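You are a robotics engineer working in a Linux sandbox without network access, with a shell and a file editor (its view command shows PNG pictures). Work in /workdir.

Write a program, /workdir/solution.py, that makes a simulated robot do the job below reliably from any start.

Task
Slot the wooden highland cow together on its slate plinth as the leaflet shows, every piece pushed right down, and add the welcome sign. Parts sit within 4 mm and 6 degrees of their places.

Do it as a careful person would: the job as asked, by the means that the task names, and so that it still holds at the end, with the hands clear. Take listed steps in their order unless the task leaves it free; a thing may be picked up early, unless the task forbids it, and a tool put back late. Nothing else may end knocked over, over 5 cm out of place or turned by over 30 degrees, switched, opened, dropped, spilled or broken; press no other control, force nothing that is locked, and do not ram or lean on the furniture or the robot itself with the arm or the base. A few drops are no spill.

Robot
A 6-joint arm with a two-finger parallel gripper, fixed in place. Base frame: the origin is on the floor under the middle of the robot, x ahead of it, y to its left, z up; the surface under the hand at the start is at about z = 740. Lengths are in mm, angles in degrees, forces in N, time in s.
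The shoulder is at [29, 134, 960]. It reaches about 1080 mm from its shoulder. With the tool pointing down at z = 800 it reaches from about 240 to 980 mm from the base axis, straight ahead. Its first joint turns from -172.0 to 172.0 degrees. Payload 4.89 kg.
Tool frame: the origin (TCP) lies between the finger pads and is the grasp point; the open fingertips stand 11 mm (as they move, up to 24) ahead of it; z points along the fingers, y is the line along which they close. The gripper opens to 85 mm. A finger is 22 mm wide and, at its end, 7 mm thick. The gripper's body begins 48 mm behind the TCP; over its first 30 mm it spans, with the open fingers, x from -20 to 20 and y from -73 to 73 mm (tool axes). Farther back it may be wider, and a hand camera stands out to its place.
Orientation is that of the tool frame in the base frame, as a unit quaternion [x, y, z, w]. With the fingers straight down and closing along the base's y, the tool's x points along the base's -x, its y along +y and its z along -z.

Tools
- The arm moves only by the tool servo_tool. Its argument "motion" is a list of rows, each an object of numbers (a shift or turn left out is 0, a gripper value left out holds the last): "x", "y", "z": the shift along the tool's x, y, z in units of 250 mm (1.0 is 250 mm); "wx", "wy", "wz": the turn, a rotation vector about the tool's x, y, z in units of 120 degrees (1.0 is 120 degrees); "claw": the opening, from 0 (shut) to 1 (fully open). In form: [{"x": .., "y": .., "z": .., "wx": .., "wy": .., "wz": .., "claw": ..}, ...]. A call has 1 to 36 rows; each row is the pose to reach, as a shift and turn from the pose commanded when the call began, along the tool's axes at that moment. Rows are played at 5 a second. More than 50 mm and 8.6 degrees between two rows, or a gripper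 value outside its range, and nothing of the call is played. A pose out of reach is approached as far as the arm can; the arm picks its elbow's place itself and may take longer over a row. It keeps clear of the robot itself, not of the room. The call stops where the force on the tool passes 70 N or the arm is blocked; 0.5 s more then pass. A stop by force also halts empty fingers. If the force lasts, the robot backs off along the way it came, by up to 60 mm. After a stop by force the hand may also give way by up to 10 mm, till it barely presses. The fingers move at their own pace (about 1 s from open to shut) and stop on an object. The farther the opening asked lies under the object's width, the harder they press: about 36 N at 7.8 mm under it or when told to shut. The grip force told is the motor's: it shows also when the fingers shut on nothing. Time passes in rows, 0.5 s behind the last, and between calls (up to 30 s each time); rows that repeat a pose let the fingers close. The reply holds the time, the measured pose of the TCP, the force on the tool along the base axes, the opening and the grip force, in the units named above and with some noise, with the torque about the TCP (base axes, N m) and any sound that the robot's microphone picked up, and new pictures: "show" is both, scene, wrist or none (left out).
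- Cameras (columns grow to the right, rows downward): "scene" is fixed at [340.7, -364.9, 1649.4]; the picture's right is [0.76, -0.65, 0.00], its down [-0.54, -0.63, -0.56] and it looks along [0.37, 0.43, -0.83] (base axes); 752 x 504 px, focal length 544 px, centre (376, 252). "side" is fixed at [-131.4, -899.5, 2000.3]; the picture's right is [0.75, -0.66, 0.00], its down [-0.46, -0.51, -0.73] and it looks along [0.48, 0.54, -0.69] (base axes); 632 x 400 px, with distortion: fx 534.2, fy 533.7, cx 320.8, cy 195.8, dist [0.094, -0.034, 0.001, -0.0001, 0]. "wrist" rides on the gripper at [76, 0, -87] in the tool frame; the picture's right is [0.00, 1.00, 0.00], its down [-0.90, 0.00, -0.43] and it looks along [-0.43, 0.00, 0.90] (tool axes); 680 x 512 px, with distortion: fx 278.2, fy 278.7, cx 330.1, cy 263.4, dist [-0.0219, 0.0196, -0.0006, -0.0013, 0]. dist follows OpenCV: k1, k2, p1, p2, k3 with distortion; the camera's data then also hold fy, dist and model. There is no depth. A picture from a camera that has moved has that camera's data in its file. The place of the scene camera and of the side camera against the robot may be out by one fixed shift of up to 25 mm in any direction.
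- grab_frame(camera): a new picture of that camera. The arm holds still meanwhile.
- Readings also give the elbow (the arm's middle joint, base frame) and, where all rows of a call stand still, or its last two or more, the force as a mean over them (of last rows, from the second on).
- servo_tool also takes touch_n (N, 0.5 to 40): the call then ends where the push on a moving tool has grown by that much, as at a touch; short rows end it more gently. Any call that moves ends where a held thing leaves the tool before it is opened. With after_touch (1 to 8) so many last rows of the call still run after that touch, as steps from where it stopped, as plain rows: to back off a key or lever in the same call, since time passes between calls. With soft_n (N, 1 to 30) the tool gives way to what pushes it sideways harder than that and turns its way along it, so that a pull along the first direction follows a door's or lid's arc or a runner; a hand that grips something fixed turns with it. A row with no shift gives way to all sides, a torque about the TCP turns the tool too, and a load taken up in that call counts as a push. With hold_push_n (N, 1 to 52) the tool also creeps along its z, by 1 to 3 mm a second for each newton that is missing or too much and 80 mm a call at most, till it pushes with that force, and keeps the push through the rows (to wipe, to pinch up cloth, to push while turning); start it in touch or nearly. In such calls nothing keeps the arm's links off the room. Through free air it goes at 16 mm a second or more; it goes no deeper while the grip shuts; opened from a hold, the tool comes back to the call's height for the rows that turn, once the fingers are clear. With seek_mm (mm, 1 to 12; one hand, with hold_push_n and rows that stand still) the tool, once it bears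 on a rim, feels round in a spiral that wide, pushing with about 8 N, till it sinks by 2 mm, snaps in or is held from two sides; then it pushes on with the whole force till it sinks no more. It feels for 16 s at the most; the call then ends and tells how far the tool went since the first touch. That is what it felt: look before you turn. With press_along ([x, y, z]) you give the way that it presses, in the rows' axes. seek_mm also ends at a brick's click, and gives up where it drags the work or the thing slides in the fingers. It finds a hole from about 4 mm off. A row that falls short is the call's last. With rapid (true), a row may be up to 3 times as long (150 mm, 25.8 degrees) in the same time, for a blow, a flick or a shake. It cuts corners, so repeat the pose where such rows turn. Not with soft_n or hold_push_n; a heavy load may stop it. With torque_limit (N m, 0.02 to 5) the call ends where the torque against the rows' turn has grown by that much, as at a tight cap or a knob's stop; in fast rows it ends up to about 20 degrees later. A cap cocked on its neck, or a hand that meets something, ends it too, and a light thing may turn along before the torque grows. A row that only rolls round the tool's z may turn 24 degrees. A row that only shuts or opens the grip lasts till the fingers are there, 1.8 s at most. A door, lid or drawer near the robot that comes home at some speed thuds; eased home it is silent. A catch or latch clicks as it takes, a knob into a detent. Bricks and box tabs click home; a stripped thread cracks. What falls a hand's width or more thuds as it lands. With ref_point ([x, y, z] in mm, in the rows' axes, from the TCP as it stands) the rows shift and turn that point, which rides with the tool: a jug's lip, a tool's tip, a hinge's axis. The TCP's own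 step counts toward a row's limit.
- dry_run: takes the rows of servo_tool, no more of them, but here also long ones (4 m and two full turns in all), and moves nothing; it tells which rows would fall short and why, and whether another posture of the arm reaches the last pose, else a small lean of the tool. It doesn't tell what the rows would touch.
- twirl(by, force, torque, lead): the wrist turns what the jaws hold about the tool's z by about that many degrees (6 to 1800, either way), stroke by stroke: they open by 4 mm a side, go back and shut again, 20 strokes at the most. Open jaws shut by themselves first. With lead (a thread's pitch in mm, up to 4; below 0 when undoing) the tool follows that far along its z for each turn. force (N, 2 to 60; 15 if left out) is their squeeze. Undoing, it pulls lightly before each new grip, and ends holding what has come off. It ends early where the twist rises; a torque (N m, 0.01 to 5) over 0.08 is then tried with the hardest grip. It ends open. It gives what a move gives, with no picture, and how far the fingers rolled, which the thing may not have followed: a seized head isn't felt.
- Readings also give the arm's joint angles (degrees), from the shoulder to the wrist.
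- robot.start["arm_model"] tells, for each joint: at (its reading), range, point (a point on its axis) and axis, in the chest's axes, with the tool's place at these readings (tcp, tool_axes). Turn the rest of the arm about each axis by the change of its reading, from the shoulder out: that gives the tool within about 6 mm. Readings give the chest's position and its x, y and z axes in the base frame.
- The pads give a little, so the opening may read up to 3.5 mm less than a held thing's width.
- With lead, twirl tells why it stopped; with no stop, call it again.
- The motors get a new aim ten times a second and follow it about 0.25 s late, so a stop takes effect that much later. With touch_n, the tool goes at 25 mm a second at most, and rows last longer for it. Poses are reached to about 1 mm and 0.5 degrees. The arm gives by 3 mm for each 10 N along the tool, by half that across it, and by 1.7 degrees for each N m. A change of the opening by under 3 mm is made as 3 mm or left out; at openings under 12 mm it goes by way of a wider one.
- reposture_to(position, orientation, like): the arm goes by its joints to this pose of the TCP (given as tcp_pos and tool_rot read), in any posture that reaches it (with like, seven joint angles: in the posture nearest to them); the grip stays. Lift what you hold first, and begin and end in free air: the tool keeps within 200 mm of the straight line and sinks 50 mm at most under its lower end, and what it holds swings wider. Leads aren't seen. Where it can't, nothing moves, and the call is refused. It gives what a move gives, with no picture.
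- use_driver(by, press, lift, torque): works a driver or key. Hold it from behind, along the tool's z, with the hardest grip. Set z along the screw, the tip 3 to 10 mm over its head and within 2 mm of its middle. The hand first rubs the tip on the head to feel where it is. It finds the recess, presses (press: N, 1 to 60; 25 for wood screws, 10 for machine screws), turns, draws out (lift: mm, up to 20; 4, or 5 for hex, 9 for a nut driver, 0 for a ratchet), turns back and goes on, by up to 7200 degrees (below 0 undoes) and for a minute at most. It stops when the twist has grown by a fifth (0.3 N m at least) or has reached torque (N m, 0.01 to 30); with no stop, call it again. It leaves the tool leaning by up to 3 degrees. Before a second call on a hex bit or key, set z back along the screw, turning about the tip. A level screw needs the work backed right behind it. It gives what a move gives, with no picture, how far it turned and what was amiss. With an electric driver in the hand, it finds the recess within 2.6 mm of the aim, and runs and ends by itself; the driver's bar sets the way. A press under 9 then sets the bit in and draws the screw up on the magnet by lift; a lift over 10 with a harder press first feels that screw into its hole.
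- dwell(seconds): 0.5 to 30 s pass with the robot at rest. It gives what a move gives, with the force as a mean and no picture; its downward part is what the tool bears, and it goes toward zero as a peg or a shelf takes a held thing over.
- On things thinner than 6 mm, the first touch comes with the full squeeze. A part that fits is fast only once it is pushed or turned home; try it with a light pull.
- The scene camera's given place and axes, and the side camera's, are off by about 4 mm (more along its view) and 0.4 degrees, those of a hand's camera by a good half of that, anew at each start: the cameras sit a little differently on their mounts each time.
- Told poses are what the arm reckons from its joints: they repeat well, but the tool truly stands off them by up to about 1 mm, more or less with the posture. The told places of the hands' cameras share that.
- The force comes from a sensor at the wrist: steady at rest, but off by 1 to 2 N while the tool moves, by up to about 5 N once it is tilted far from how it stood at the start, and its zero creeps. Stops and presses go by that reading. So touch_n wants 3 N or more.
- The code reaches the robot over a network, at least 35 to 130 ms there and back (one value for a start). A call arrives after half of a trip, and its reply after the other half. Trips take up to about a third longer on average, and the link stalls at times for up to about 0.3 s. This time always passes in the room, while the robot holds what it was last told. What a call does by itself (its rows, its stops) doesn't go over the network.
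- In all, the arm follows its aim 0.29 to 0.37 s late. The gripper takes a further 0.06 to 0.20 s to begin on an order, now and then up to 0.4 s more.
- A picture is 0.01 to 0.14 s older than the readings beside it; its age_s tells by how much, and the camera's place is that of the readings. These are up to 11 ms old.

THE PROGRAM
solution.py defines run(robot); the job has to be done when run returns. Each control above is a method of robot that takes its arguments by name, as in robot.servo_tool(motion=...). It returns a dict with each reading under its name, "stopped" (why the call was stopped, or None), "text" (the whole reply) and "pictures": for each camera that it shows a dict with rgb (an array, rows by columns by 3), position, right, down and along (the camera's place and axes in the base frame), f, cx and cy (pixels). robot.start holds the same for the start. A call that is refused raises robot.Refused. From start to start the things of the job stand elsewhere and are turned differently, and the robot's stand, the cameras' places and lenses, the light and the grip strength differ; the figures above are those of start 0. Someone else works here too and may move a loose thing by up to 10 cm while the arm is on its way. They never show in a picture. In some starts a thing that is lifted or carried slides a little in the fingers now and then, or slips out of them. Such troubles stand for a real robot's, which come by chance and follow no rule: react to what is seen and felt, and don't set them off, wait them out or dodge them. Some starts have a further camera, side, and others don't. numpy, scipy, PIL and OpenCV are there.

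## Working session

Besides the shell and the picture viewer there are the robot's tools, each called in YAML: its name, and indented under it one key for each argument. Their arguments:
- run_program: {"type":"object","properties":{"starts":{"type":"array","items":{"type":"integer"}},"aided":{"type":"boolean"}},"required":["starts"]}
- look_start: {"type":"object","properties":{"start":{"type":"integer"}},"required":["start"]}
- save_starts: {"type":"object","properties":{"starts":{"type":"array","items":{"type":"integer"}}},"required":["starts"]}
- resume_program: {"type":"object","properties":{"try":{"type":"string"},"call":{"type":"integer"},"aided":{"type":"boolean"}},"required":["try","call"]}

Start 0 reads:
clock: 0.0
tcp_pos: [582.1, 258.2, 1028.0]
tool_rot: [0.001, 1.0, 0.0, 0.0]
contact_force: [0.0, 0.0, 0.0]
moment: [0.0, 0.0, 0.0]
opening: 85.3
grasp_force: 0.0
joint angles: [13.0, 12.1, 0.0, 93.5, 105.6, 90.0, 13.1]
elbow: [145.9, 27.0, 1375.2]
chest position: [0.0, 0.1, 960.0]
chest axes: [[1.0, -0.0002, 0.0], [0.0002, 1.0, 0.0], [0.0, 0.0, 1.0]]
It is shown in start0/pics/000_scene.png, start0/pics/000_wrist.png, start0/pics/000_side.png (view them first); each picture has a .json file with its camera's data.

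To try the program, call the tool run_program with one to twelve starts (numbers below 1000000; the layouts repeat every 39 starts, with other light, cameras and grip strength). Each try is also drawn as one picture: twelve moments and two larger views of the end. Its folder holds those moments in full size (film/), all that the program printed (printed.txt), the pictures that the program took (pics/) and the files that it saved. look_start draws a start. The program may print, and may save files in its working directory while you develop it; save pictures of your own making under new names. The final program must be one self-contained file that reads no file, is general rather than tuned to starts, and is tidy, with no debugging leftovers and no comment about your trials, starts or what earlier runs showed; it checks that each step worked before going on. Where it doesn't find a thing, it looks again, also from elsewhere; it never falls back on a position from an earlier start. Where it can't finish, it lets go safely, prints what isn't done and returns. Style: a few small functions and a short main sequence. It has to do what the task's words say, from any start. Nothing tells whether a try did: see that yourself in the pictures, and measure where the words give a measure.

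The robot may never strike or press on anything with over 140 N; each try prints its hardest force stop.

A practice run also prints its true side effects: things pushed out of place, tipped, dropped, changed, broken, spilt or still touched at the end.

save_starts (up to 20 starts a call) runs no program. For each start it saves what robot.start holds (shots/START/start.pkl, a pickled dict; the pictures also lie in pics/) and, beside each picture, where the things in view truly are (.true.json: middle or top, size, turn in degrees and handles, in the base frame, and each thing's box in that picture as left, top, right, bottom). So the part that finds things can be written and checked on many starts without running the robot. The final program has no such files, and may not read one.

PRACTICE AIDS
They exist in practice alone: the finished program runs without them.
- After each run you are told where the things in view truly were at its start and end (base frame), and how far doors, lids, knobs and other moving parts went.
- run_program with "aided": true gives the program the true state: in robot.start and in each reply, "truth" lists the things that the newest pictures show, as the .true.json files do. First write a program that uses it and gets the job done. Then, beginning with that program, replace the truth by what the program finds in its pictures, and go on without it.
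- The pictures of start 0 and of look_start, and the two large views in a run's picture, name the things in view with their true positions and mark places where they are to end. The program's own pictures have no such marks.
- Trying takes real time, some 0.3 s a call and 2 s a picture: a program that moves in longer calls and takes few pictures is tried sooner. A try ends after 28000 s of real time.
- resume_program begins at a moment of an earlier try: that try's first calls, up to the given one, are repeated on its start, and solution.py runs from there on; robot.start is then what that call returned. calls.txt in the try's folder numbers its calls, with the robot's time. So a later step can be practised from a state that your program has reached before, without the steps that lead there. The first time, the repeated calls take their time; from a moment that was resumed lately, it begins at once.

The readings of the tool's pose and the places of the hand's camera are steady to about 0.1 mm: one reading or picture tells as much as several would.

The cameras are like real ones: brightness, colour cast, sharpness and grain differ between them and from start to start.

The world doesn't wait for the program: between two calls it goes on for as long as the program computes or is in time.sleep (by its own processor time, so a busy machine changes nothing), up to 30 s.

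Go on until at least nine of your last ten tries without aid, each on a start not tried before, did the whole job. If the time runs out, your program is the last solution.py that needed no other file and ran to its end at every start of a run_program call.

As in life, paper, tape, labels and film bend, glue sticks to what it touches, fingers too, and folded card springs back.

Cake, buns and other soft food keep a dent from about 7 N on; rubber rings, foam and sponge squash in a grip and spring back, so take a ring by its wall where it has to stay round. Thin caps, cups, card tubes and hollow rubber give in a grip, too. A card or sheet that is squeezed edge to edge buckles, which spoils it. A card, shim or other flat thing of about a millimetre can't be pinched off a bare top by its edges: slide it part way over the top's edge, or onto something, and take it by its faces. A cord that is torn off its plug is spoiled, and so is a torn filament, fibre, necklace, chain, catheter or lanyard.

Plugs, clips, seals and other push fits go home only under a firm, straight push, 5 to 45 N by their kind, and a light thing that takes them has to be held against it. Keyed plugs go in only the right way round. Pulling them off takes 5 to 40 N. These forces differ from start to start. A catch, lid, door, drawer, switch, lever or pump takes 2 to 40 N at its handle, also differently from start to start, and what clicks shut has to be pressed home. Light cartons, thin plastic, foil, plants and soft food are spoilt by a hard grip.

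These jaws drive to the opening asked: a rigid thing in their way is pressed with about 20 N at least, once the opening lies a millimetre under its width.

```bash
cd /workdir; ls -laR . | head -50; for f in start0/pics/*.json; do echo $f; cat $f; echo; done; nproc; free -g; python3 -c "import cv2, scipy, numpy; print(cv2.__version__, scipy.__version__, numpy.__version__)"; pip list 2>/dev/null
```

```text
.:
total 16
drwxr-xr-x  4 agent agent 4096 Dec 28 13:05 .
drwxr-xr-x 22 root  root  4096 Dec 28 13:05 ..
drwxr-xr-x  2 agent agent 4096 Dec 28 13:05 pics
drwxr-xr-x  3 agent agent 4096 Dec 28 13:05 start0

./pics:
total 8
drwxr-xr-x 2 agent agent 4096 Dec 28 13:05 .
drwxr-xr-x 4 agent agent 4096 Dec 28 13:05 ..

./start0:
total 12
drwxr-xr-x 3 agent agent 4096 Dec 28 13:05 .
drwxr-xr-x 4 agent agent 4096 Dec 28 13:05 ..
drwxr-xr-x 2 agent agent 4096 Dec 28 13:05 pics

./start0/pics:
total 1424
drwxr-xr-x 2 agent agent   4096 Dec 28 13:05 .
drwxr-xr-x 3 agent agent   4096 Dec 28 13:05 ..
-rw-r--r-- 1 agent agent    197 Jan  1  1970 000_scene.json
-rw-r--r-- 1 agent agent 558726 Jan  1  1970 000_scene.png
-rw-r--r-- 1 agent agent    273 Jan  1  1970 000_side.json
-rw-r--r-- 1 agent agent 378131 Jan  1  1970 000_side.png
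-rw-r--r-- 1 agent agent    275 Jan  1  1970 000_wrist.json
-rw-r--r-- 1 agent agent 493888 Jan  1  1970 000_wrist.png
start0/pics/000_scene.json
{"position": [340.7, -364.9, 1649.4], "right": [0.7603, -0.6496, 0.0], "down": [-0.5367, -0.6282, -0.5634], "along": [0.3659, 0.4283, -0.8262], "f": 543.6, "cx": 376.0, "cy": 252.0, "age_s": 0.066}
start0/pics/000_side.json
{"position": [-131.4, -899.5, 2000.3], "right": [0.7471, -0.6647, 0.0], "down": [-0.4577, -0.5144, -0.7252], "along": [0.482, 0.5418, -0.6886], "f": 534.2, "cx": 320.8, "cy": 195.8, "fy": 533.7, "dist": [0.094, -0.034, 0.001, -0.0001, 0], "model": "radial", "age_s": 0.074}
start0/pics/000_wrist.json
{"position": [506.0, 257.8, 1115.4], "right": [0.0037, 1.0, -0.0002], "down": [0.9027, -0.0032, 0.4301], "along": [0.4301, -0.0018, -0.9027], "f": 278.2, "cx": 330.1, "cy": 263.4, "fy": 278.7, "dist": [-0.0219, 0.0196, -0.0006, -0.0013, 0], "model": "radial", "age_s": 0.046}
2
               total        used        free      shared  buff/cache   available
Mem:               3           0           3           0           0           3
Swap:              0           0           0
4.12.0 1.16.1 2.3.5
```

View /workdir/start0/pics/000_scene.png

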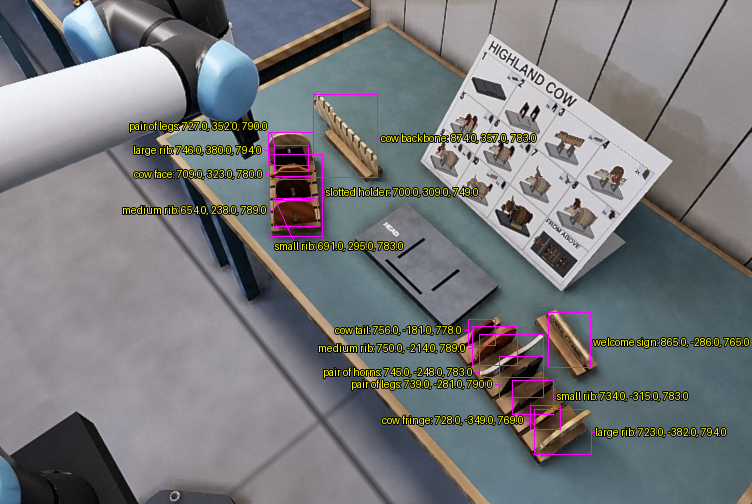

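View /workdir/start0/pics/000_wrist.png

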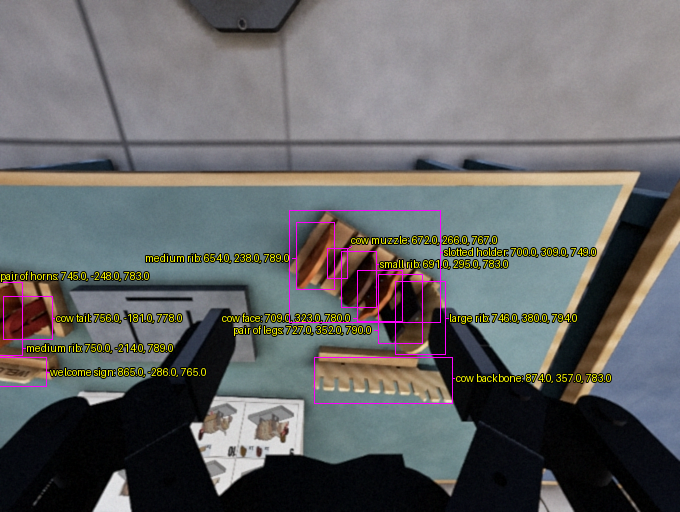

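View /workdir/start0/pics/000_side.png

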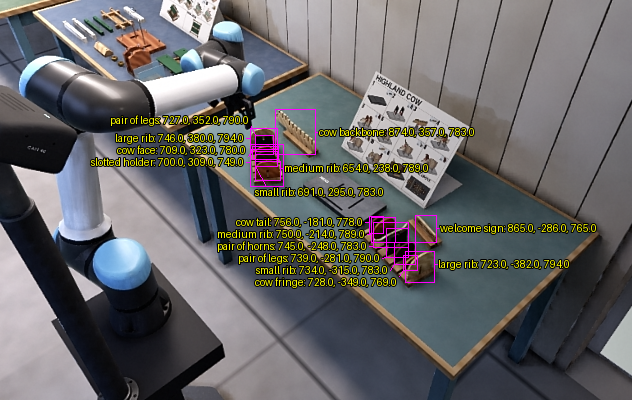

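save_starts:
  starts: [0,1,2,3,4,5,6,7,8,9,10,11,12,13,14,15,16,17,18,19]

```text
shots/0: start.pkl, pics/000_scene.true.json, pics/000_wrist.true.json, pics/000_side.true.json
shots/1: start.pkl, pics/000_scene.true.json, pics/000_wrist.true.json, pics/000_side.true.json
shots/2: start.pkl, pics/000_scene.true.json, pics/000_wrist.true.json, pics/000_side.true.json
shots/3: start.pkl, pics/000_scene.true.json, pics/000_wrist.true.json, pics/000_side.true.json
shots/4: start.pkl, pics/000_scene.true.json, pics/000_wrist.true.json, pics/000_side.true.json
shots/5: start.pkl, pics/000_scene.true.json, pics/000_wrist.true.json, pics/000_side.true.json
shots/6: start.pkl, pics/000_scene.true.json, pics/000_wrist.true.json, pics/000_side.true.json
shots/7: start.pkl, pics/000_scene.true.json, pics/000_wrist.true.json, pics/000_side.true.json
shots/8: start.pkl, pics/000_scene.true.json, pics/000_wrist.true.json, pics/000_side.true.json
shots/9: start.pkl, pics/000_scene.true.json, pics/000_wrist.true.json, pics/000_side.true.json
shots/10: start.pkl, pics/000_scene.true.json, pics/000_wrist.true.json, pics/000_side.true.json
shots/11: start.pkl, pics/000_scene.true.json, pics/000_wrist.true.json, pics/000_side.true.json
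shots/12: start.pkl, pics/000_scene.true.json, pics/000_wrist.true.json, pics/000_side.true.json
shots/13: start.pkl, pics/000_scene.true.json, pics/000_wrist.true.json, pics/000_side.true.json
shots/14: start.pkl, pics/000_scene.true.json, pics/000_wrist.true.json, pics/000_side.true.json
shots/15: start.pkl, pics/000_scene.true.json, pics/000_wrist.true.json, pics/000_side.true.json
shots/16: start.pkl, pics/000_scene.true.json, pics/000_wrist.true.json, pics/000_side.true.json
shots/17: start.pkl, pics/000_scene.true.json, pics/000_wrist.true.json, pics/000_side.true.json
shots/18: start.pkl, pics/000_scene.true.json, pics/000_wrist.true.json, pics/000_side.true.json
shots/19: start.pkl, pics/000_scene.true.json, pics/000_wrist.true.json, pics/000_side.true.json
```

look_start:
  start: 1

```text
clock: 0.0
tcp_pos: [539.0, 174.3, 1071.0]
tool_rot: [0.0, 1.0, 0.0, 0.0]
contact_force: [0.0, 0.0, 0.0]
moment: [0.0, 0.0, 0.0]
opening: 85.1
grasp_force: 0.0
joint angles: [4.8, 0.9, 0.0, 99.7, 100.5, 90.0, 4.8]
elbow: [66.1, 7.9, 1385.0]
chest position: [-0.1, -0.1, 960.2]
chest axes: [[1.0, -0.0002, 0.0], [0.0002, 1.0, 0.0], [0.0, 0.0, 1.0]]
pictures: runs/002_start1/pics/000_scene.png, runs/002_start1/pics/000_wrist.png, runs/002_start1/pics/000_side.png
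```

```bash
cd /workdir; ls -R shots/0 runs; cat shots/0/pics/000_scene.true.json; echo; python3 -c "
import pickle
d=pickle.load(open('shots/0/start.pkl','rb'))
for k,v in d.items():
    if k!='pictures': print(k,v)
for k,v in d['pictures'].items(): print(k,{a:(b if a!='rgb' else b.shape) for a,b in v.items()})
"
```

```text
runs:
002_start1

runs/002_start1:
pics

runs/002_start1/pics:
000_scene.json
000_scene.png
000_side.json
000_side.png
000_wrist.json
000_wrist.png

shots/0:
pics
start.pkl

shots/0/pics:
000_scene.json
000_scene.png
000_scene.true.json
000_side.json
000_side.png
000_side.true.json
000_wrist.json
000_wrist.png
000_wrist.true.json
{"time_s": 0.0, "things": [{"name": "large rib", "centre": [746.0, 380.0, 794.0], "size": [94.0, 6.0, 97.0], "yaw": -33.0, "tilt": 0, "foot_top_z": [746.0, 843.0], "box": [268, 132, 313, 165]}, {"name": "pair of legs", "centre": [727.0, 352.0, 790.0], "size": [70.0, 6.0, 89.0], "yaw": -33.0, "tilt": 0, "foot_top_z": [746.0, 835.0], "box": [274, 145, 308, 171]}, {"name": "cow face", "centre": [709.0, 323.0, 780.0], "size": [94.0, 6.0, 68.0], "yaw": -33.0, "tilt": 0, "foot_top_z": [746.0, 814.0], "box": [269, 165, 313, 179]}, {"name": "small rib", "centre": [691.0, 295.0, 783.0], "size": [72.0, 6.0, 74.0], "yaw": -33.0, "tilt": 0, "foot_top_z": [746.0, 820.0], "box": [275, 176, 311, 200]}, {"name": "cow muzzle", "centre": [672.0, 266.0, 767.0], "size": [42.0, 6.0, 43.0], "yaw": -33.0, "tilt": 0, "foot_top_z": [746.0, 789.0]}, {"name": "medium rib", "centre": [654.0, 238.0, 789.0], "size": [84.0, 6.0, 86.0], "yaw": -33.0, "tilt": 0, "foot_top_z": [746.0, 832.0], "box": [273, 198, 317, 226]}, {"name": "cow tail", "centre": [756.0, -181.0, 778.0], "size": [48.0, 6.0, 64.0], "yaw": -9.0, "tilt": 0, "foot_top_z": [746.0, 810.0],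 "box": [468, 319, 495, 345]}, {"name": "medium rib", "centre": [750.0, -214.0, 789.0], "size": [84.0, 6.0, 86.0], "yaw": -9.0, "tilt": 0, "foot_top_z": [746.0, 832.0], "box": [472, 326, 517, 365]}, {"name": "pair of horns", "centre": [745.0, -248.0, 783.0], "size": [134.0, 6.0, 74.0], "yaw": -9.0, "tilt": 0, "foot_top_z": [746.0, 820.0], "box": [479, 334, 543, 377]}, {"name": "pair of legs", "centre": [739.0, -281.0, 790.0], "size": [70.0, 6.0, 89.0], "yaw": -9.0, "tilt": 0, "foot_top_z": [746.0, 835.0], "box": [499, 356, 543, 397]}, {"name": "small rib", "centre": [734.0, -315.0, 783.0], "size": [72.0, 6.0, 74.0], "yaw": -9.0, "tilt": 0, "foot_top_z": [746.0, 820.0], "box": [512, 380, 553, 414]}, {"name": "cow fringe", "centre": [728.0, -349.0, 769.0], "size": [54.0, 6.0, 47.0], "yaw": -9.0, "tilt": 0, "foot_top_z": [746.0, 793.0], "box": [530, 405, 560, 429]}, {"name": "large rib", "centre": [723.0, -382.0, 794.0], "size": [94.0, 6.0, 97.0], "yaw": -9.0, "tilt": 0, "foot_top_z": [746.0, 843.0], "box": [534, 409, 591, 454]}, {"name": "cow backbone", "centre": [874.0, 357.0, 783.0], "size": [251.0, 6.0, 75.0], "yaw": -95.0, "tilt": 0, "foot_top_z": [746.0, 821.0], "box": [313, 94, 377, 177]}, {"name": "welcome sign", "centre": [865.0, -286.0, 765.0], "size": [100.0, 6.0, 38.0], "yaw": -104.0, "tilt": 0, "foot_top_z": [746.0, 784.0], "box": [548, 312, 590, 367]}, {"name": "slotted holder", "centre": [700.0, 309.0, 749.0], "size": [202.0, 100.0, 18.0], "yaw": -123.0, "tilt": 0, "foot_top_z": [740.0, 758.0], "box": [269, 154, 322, 236]}]}
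stopped None
text clock: 0.0
tcp_pos: [582.1, 258.2, 1028.0]
tool_rot: [0.001, 1.0, 0.0, 0.0]
contact_force: [0.0, 0.0, 0.0]
moment: [0.0, 0.0, 0.0]
opening: 85.3
grasp_force: 0.0
joint angles: [13.0, 12.1, 0.0, 93.5, 105.6, 90.0, 13.1]
elbow: [145.9, 27.0, 1375.2]
chest position: [0.0, 0.1, 960.0]
chest axes: [[1.0, -0.0002, 0.0], [0.0002, 1.0, 0.0], [0.0, 0.0, 1.0]]
clock 0.0
tcp_pos [582.1, 258.2, 1028.0]
tool_rot [0.001, 1.0, 0.0, 0.0]
contact_force [0.0, 0.0, 0.0]
moment [0.0, 0.0, 0.0]
opening 85.3
grasp_force 0.0
joint angles [13.0, 12.1, 0.0, 93.5, 105.6, 90.0, 13.1]
elbow [145.9, 27.0, 1375.2]
chest position [0.0, 0.1, 960.0]
chest axes [[1.0, -0.0002, 0.0], [0.0002, 1.0, 0.0], [0.0, 0.0, 1.0]]
arm_model {'at': [13.04, 12.14, 0.0, 93.48, 105.63, 90.01, 13.09], 'range': [[-170.0, 170.0], [-95.0, 112.0], [0.0, 0.0], [2.0, 164.0], [-66.0, 273.0], [-170.0, 170.0], [-175.0, 175.0]], 'point': [[60.0, 0.0, 0.0], [28.9, 134.4, 0.0], [28.9, 134.4, 0.0], [145.5, 27.0, 415.5], [513.3, 112.1, 309.9], [484.7, 235.9, 309.9], [582.1, 258.4, 210.0]], 'axis': [[0.0, 0.0, 1.0], [-0.2256, 0.9742, 0.0], [0.0, 0.0, 0.0], [-0.2256, 0.9742, 0.0], [0.2256, -0.9742, 0.0], [-0.9742, -0.2256, -0.0001], [0.0001, -0.0001, -1.0]], 'slides': [False, False, False, False, False, False, False], 'tcp': [582.1, 258.4, 67.9], 'tool_axes': [[-1.0, 0.001, -0.0001], [0.001, 1.0, -0.0001], [0.0001, -0.0001, -1.0]]}
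scene {'position': array([ 340.7, -364.9, 1649.4]), 'right': array([ 0.7603, -0.6496,  0.    ]), 'down': array([-0.5367, -0.6282, -0.5634]), 'along': array([ 0.3659,  0.4283, -0.8262]), 'f': 543.6, 'cx': 376.0, 'cy': 252.0, 'age_s': 0.066, 'rgb': (504, 752, 3)}
wrist {'position': array([ 506. ,  257.8, 1115.4]), 'right': array([ 3.7e-03,  1.0e+00, -2.0e-04]), 'down': array([ 0.9027, -0.0032,  0.4301]), 'along': array([ 0.4301, -0.0018, -0.9027]), 'f': 278.2, 'cx': 330.1, 'cy': 263.4, 'fy': 278.7, 'dist': array([-0.0219,  0.0196, -0.0006, -0.0013,  0.    ]), 'model': 'radial', 'age_s': 0.046, 'rgb': (512, 680, 3)}
side {'position': array([-131.4, -899.5, 2000.3]), 'right': array([ 0.7471, -0.6647,  0.    ]), 'down': array([-0.4577, -0.5144, -0.7252]), 'along': array([ 0.482 ,  0.5418, -0.6886]), 'f': 534.2, 'cx': 320.8, 'cy': 195.8, 'fy': 533.7, 'dist': array([ 0.094 , -0.034 ,  0.001 , -0.0001,  0.    ]), 'model': 'radial', 'age_s': 0.074, 'rgb': (400, 632, 3)}
```

View /workdir/runs/002_start1/pics/000_scene.png

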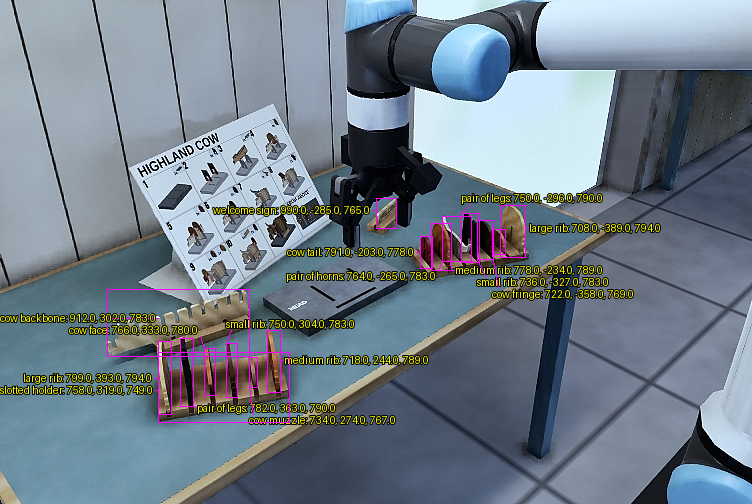

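save_starts:
  starts: [20,21,22,23,24,25,26,27,28,29,30,31,32,33,34,35,36,37,38]

```text
shots/20: start.pkl, pics/000_scene.true.json, pics/000_wrist.true.json, pics/000_side.true.json
shots/21: start.pkl, pics/000_scene.true.json, pics/000_wrist.true.json, pics/000_side.true.json
shots/22: start.pkl, pics/000_scene.true.json, pics/000_wrist.true.json, pics/000_side.true.json
shots/23: start.pkl, pics/000_scene.true.json, pics/000_wrist.true.json, pics/000_side.true.json
shots/24: start.pkl, pics/000_scene.true.json, pics/000_wrist.true.json, pics/000_side.true.json
shots/25: start.pkl, pics/000_scene.true.json, pics/000_wrist.true.json, pics/000_side.true.json
shots/26: start.pkl, pics/000_scene.true.json, pics/000_wrist.true.json, pics/000_side.true.json
shots/27: start.pkl, pics/000_scene.true.json, pics/000_wrist.true.json, pics/000_side.true.json
shots/28: start.pkl, pics/000_scene.true.json, pics/000_wrist.true.json, pics/000_side.true.json
shots/29: start.pkl, pics/000_scene.true.json, pics/000_wrist.true.json, pics/000_side.true.json
shots/30: start.pkl, pics/000_scene.true.json, pics/000_wrist.true.json, pics/000_side.true.json
shots/31: start.pkl, pics/000_scene.true.json, pics/000_wrist.true.json, pics/000_side.true.json
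shots/32: start.pkl, pics/000_scene.true.json, pics/000_wrist.true.json, pics/000_side.true.json
shots/33: start.pkl, pics/000_scene.true.json, pics/000_wrist.true.json, pics/000_side.true.json
shots/34: start.pkl, pics/000_scene.true.json, pics/000_wrist.true.json, pics/000_side.true.json
shots/35: start.pkl, pics/000_scene.true.json, pics/000_wrist.true.json, pics/000_side.true.json
shots/36: start.pkl, pics/000_scene.true.json, pics/000_wrist.true.json, pics/000_side.true.json
shots/37: start.pkl, pics/000_scene.true.json, pics/000_wrist.true.json, pics/000_side.true.json
shots/38: start.pkl, pics/000_scene.true.json, pics/000_wrist.true.json, pics/000_side.true.json
```

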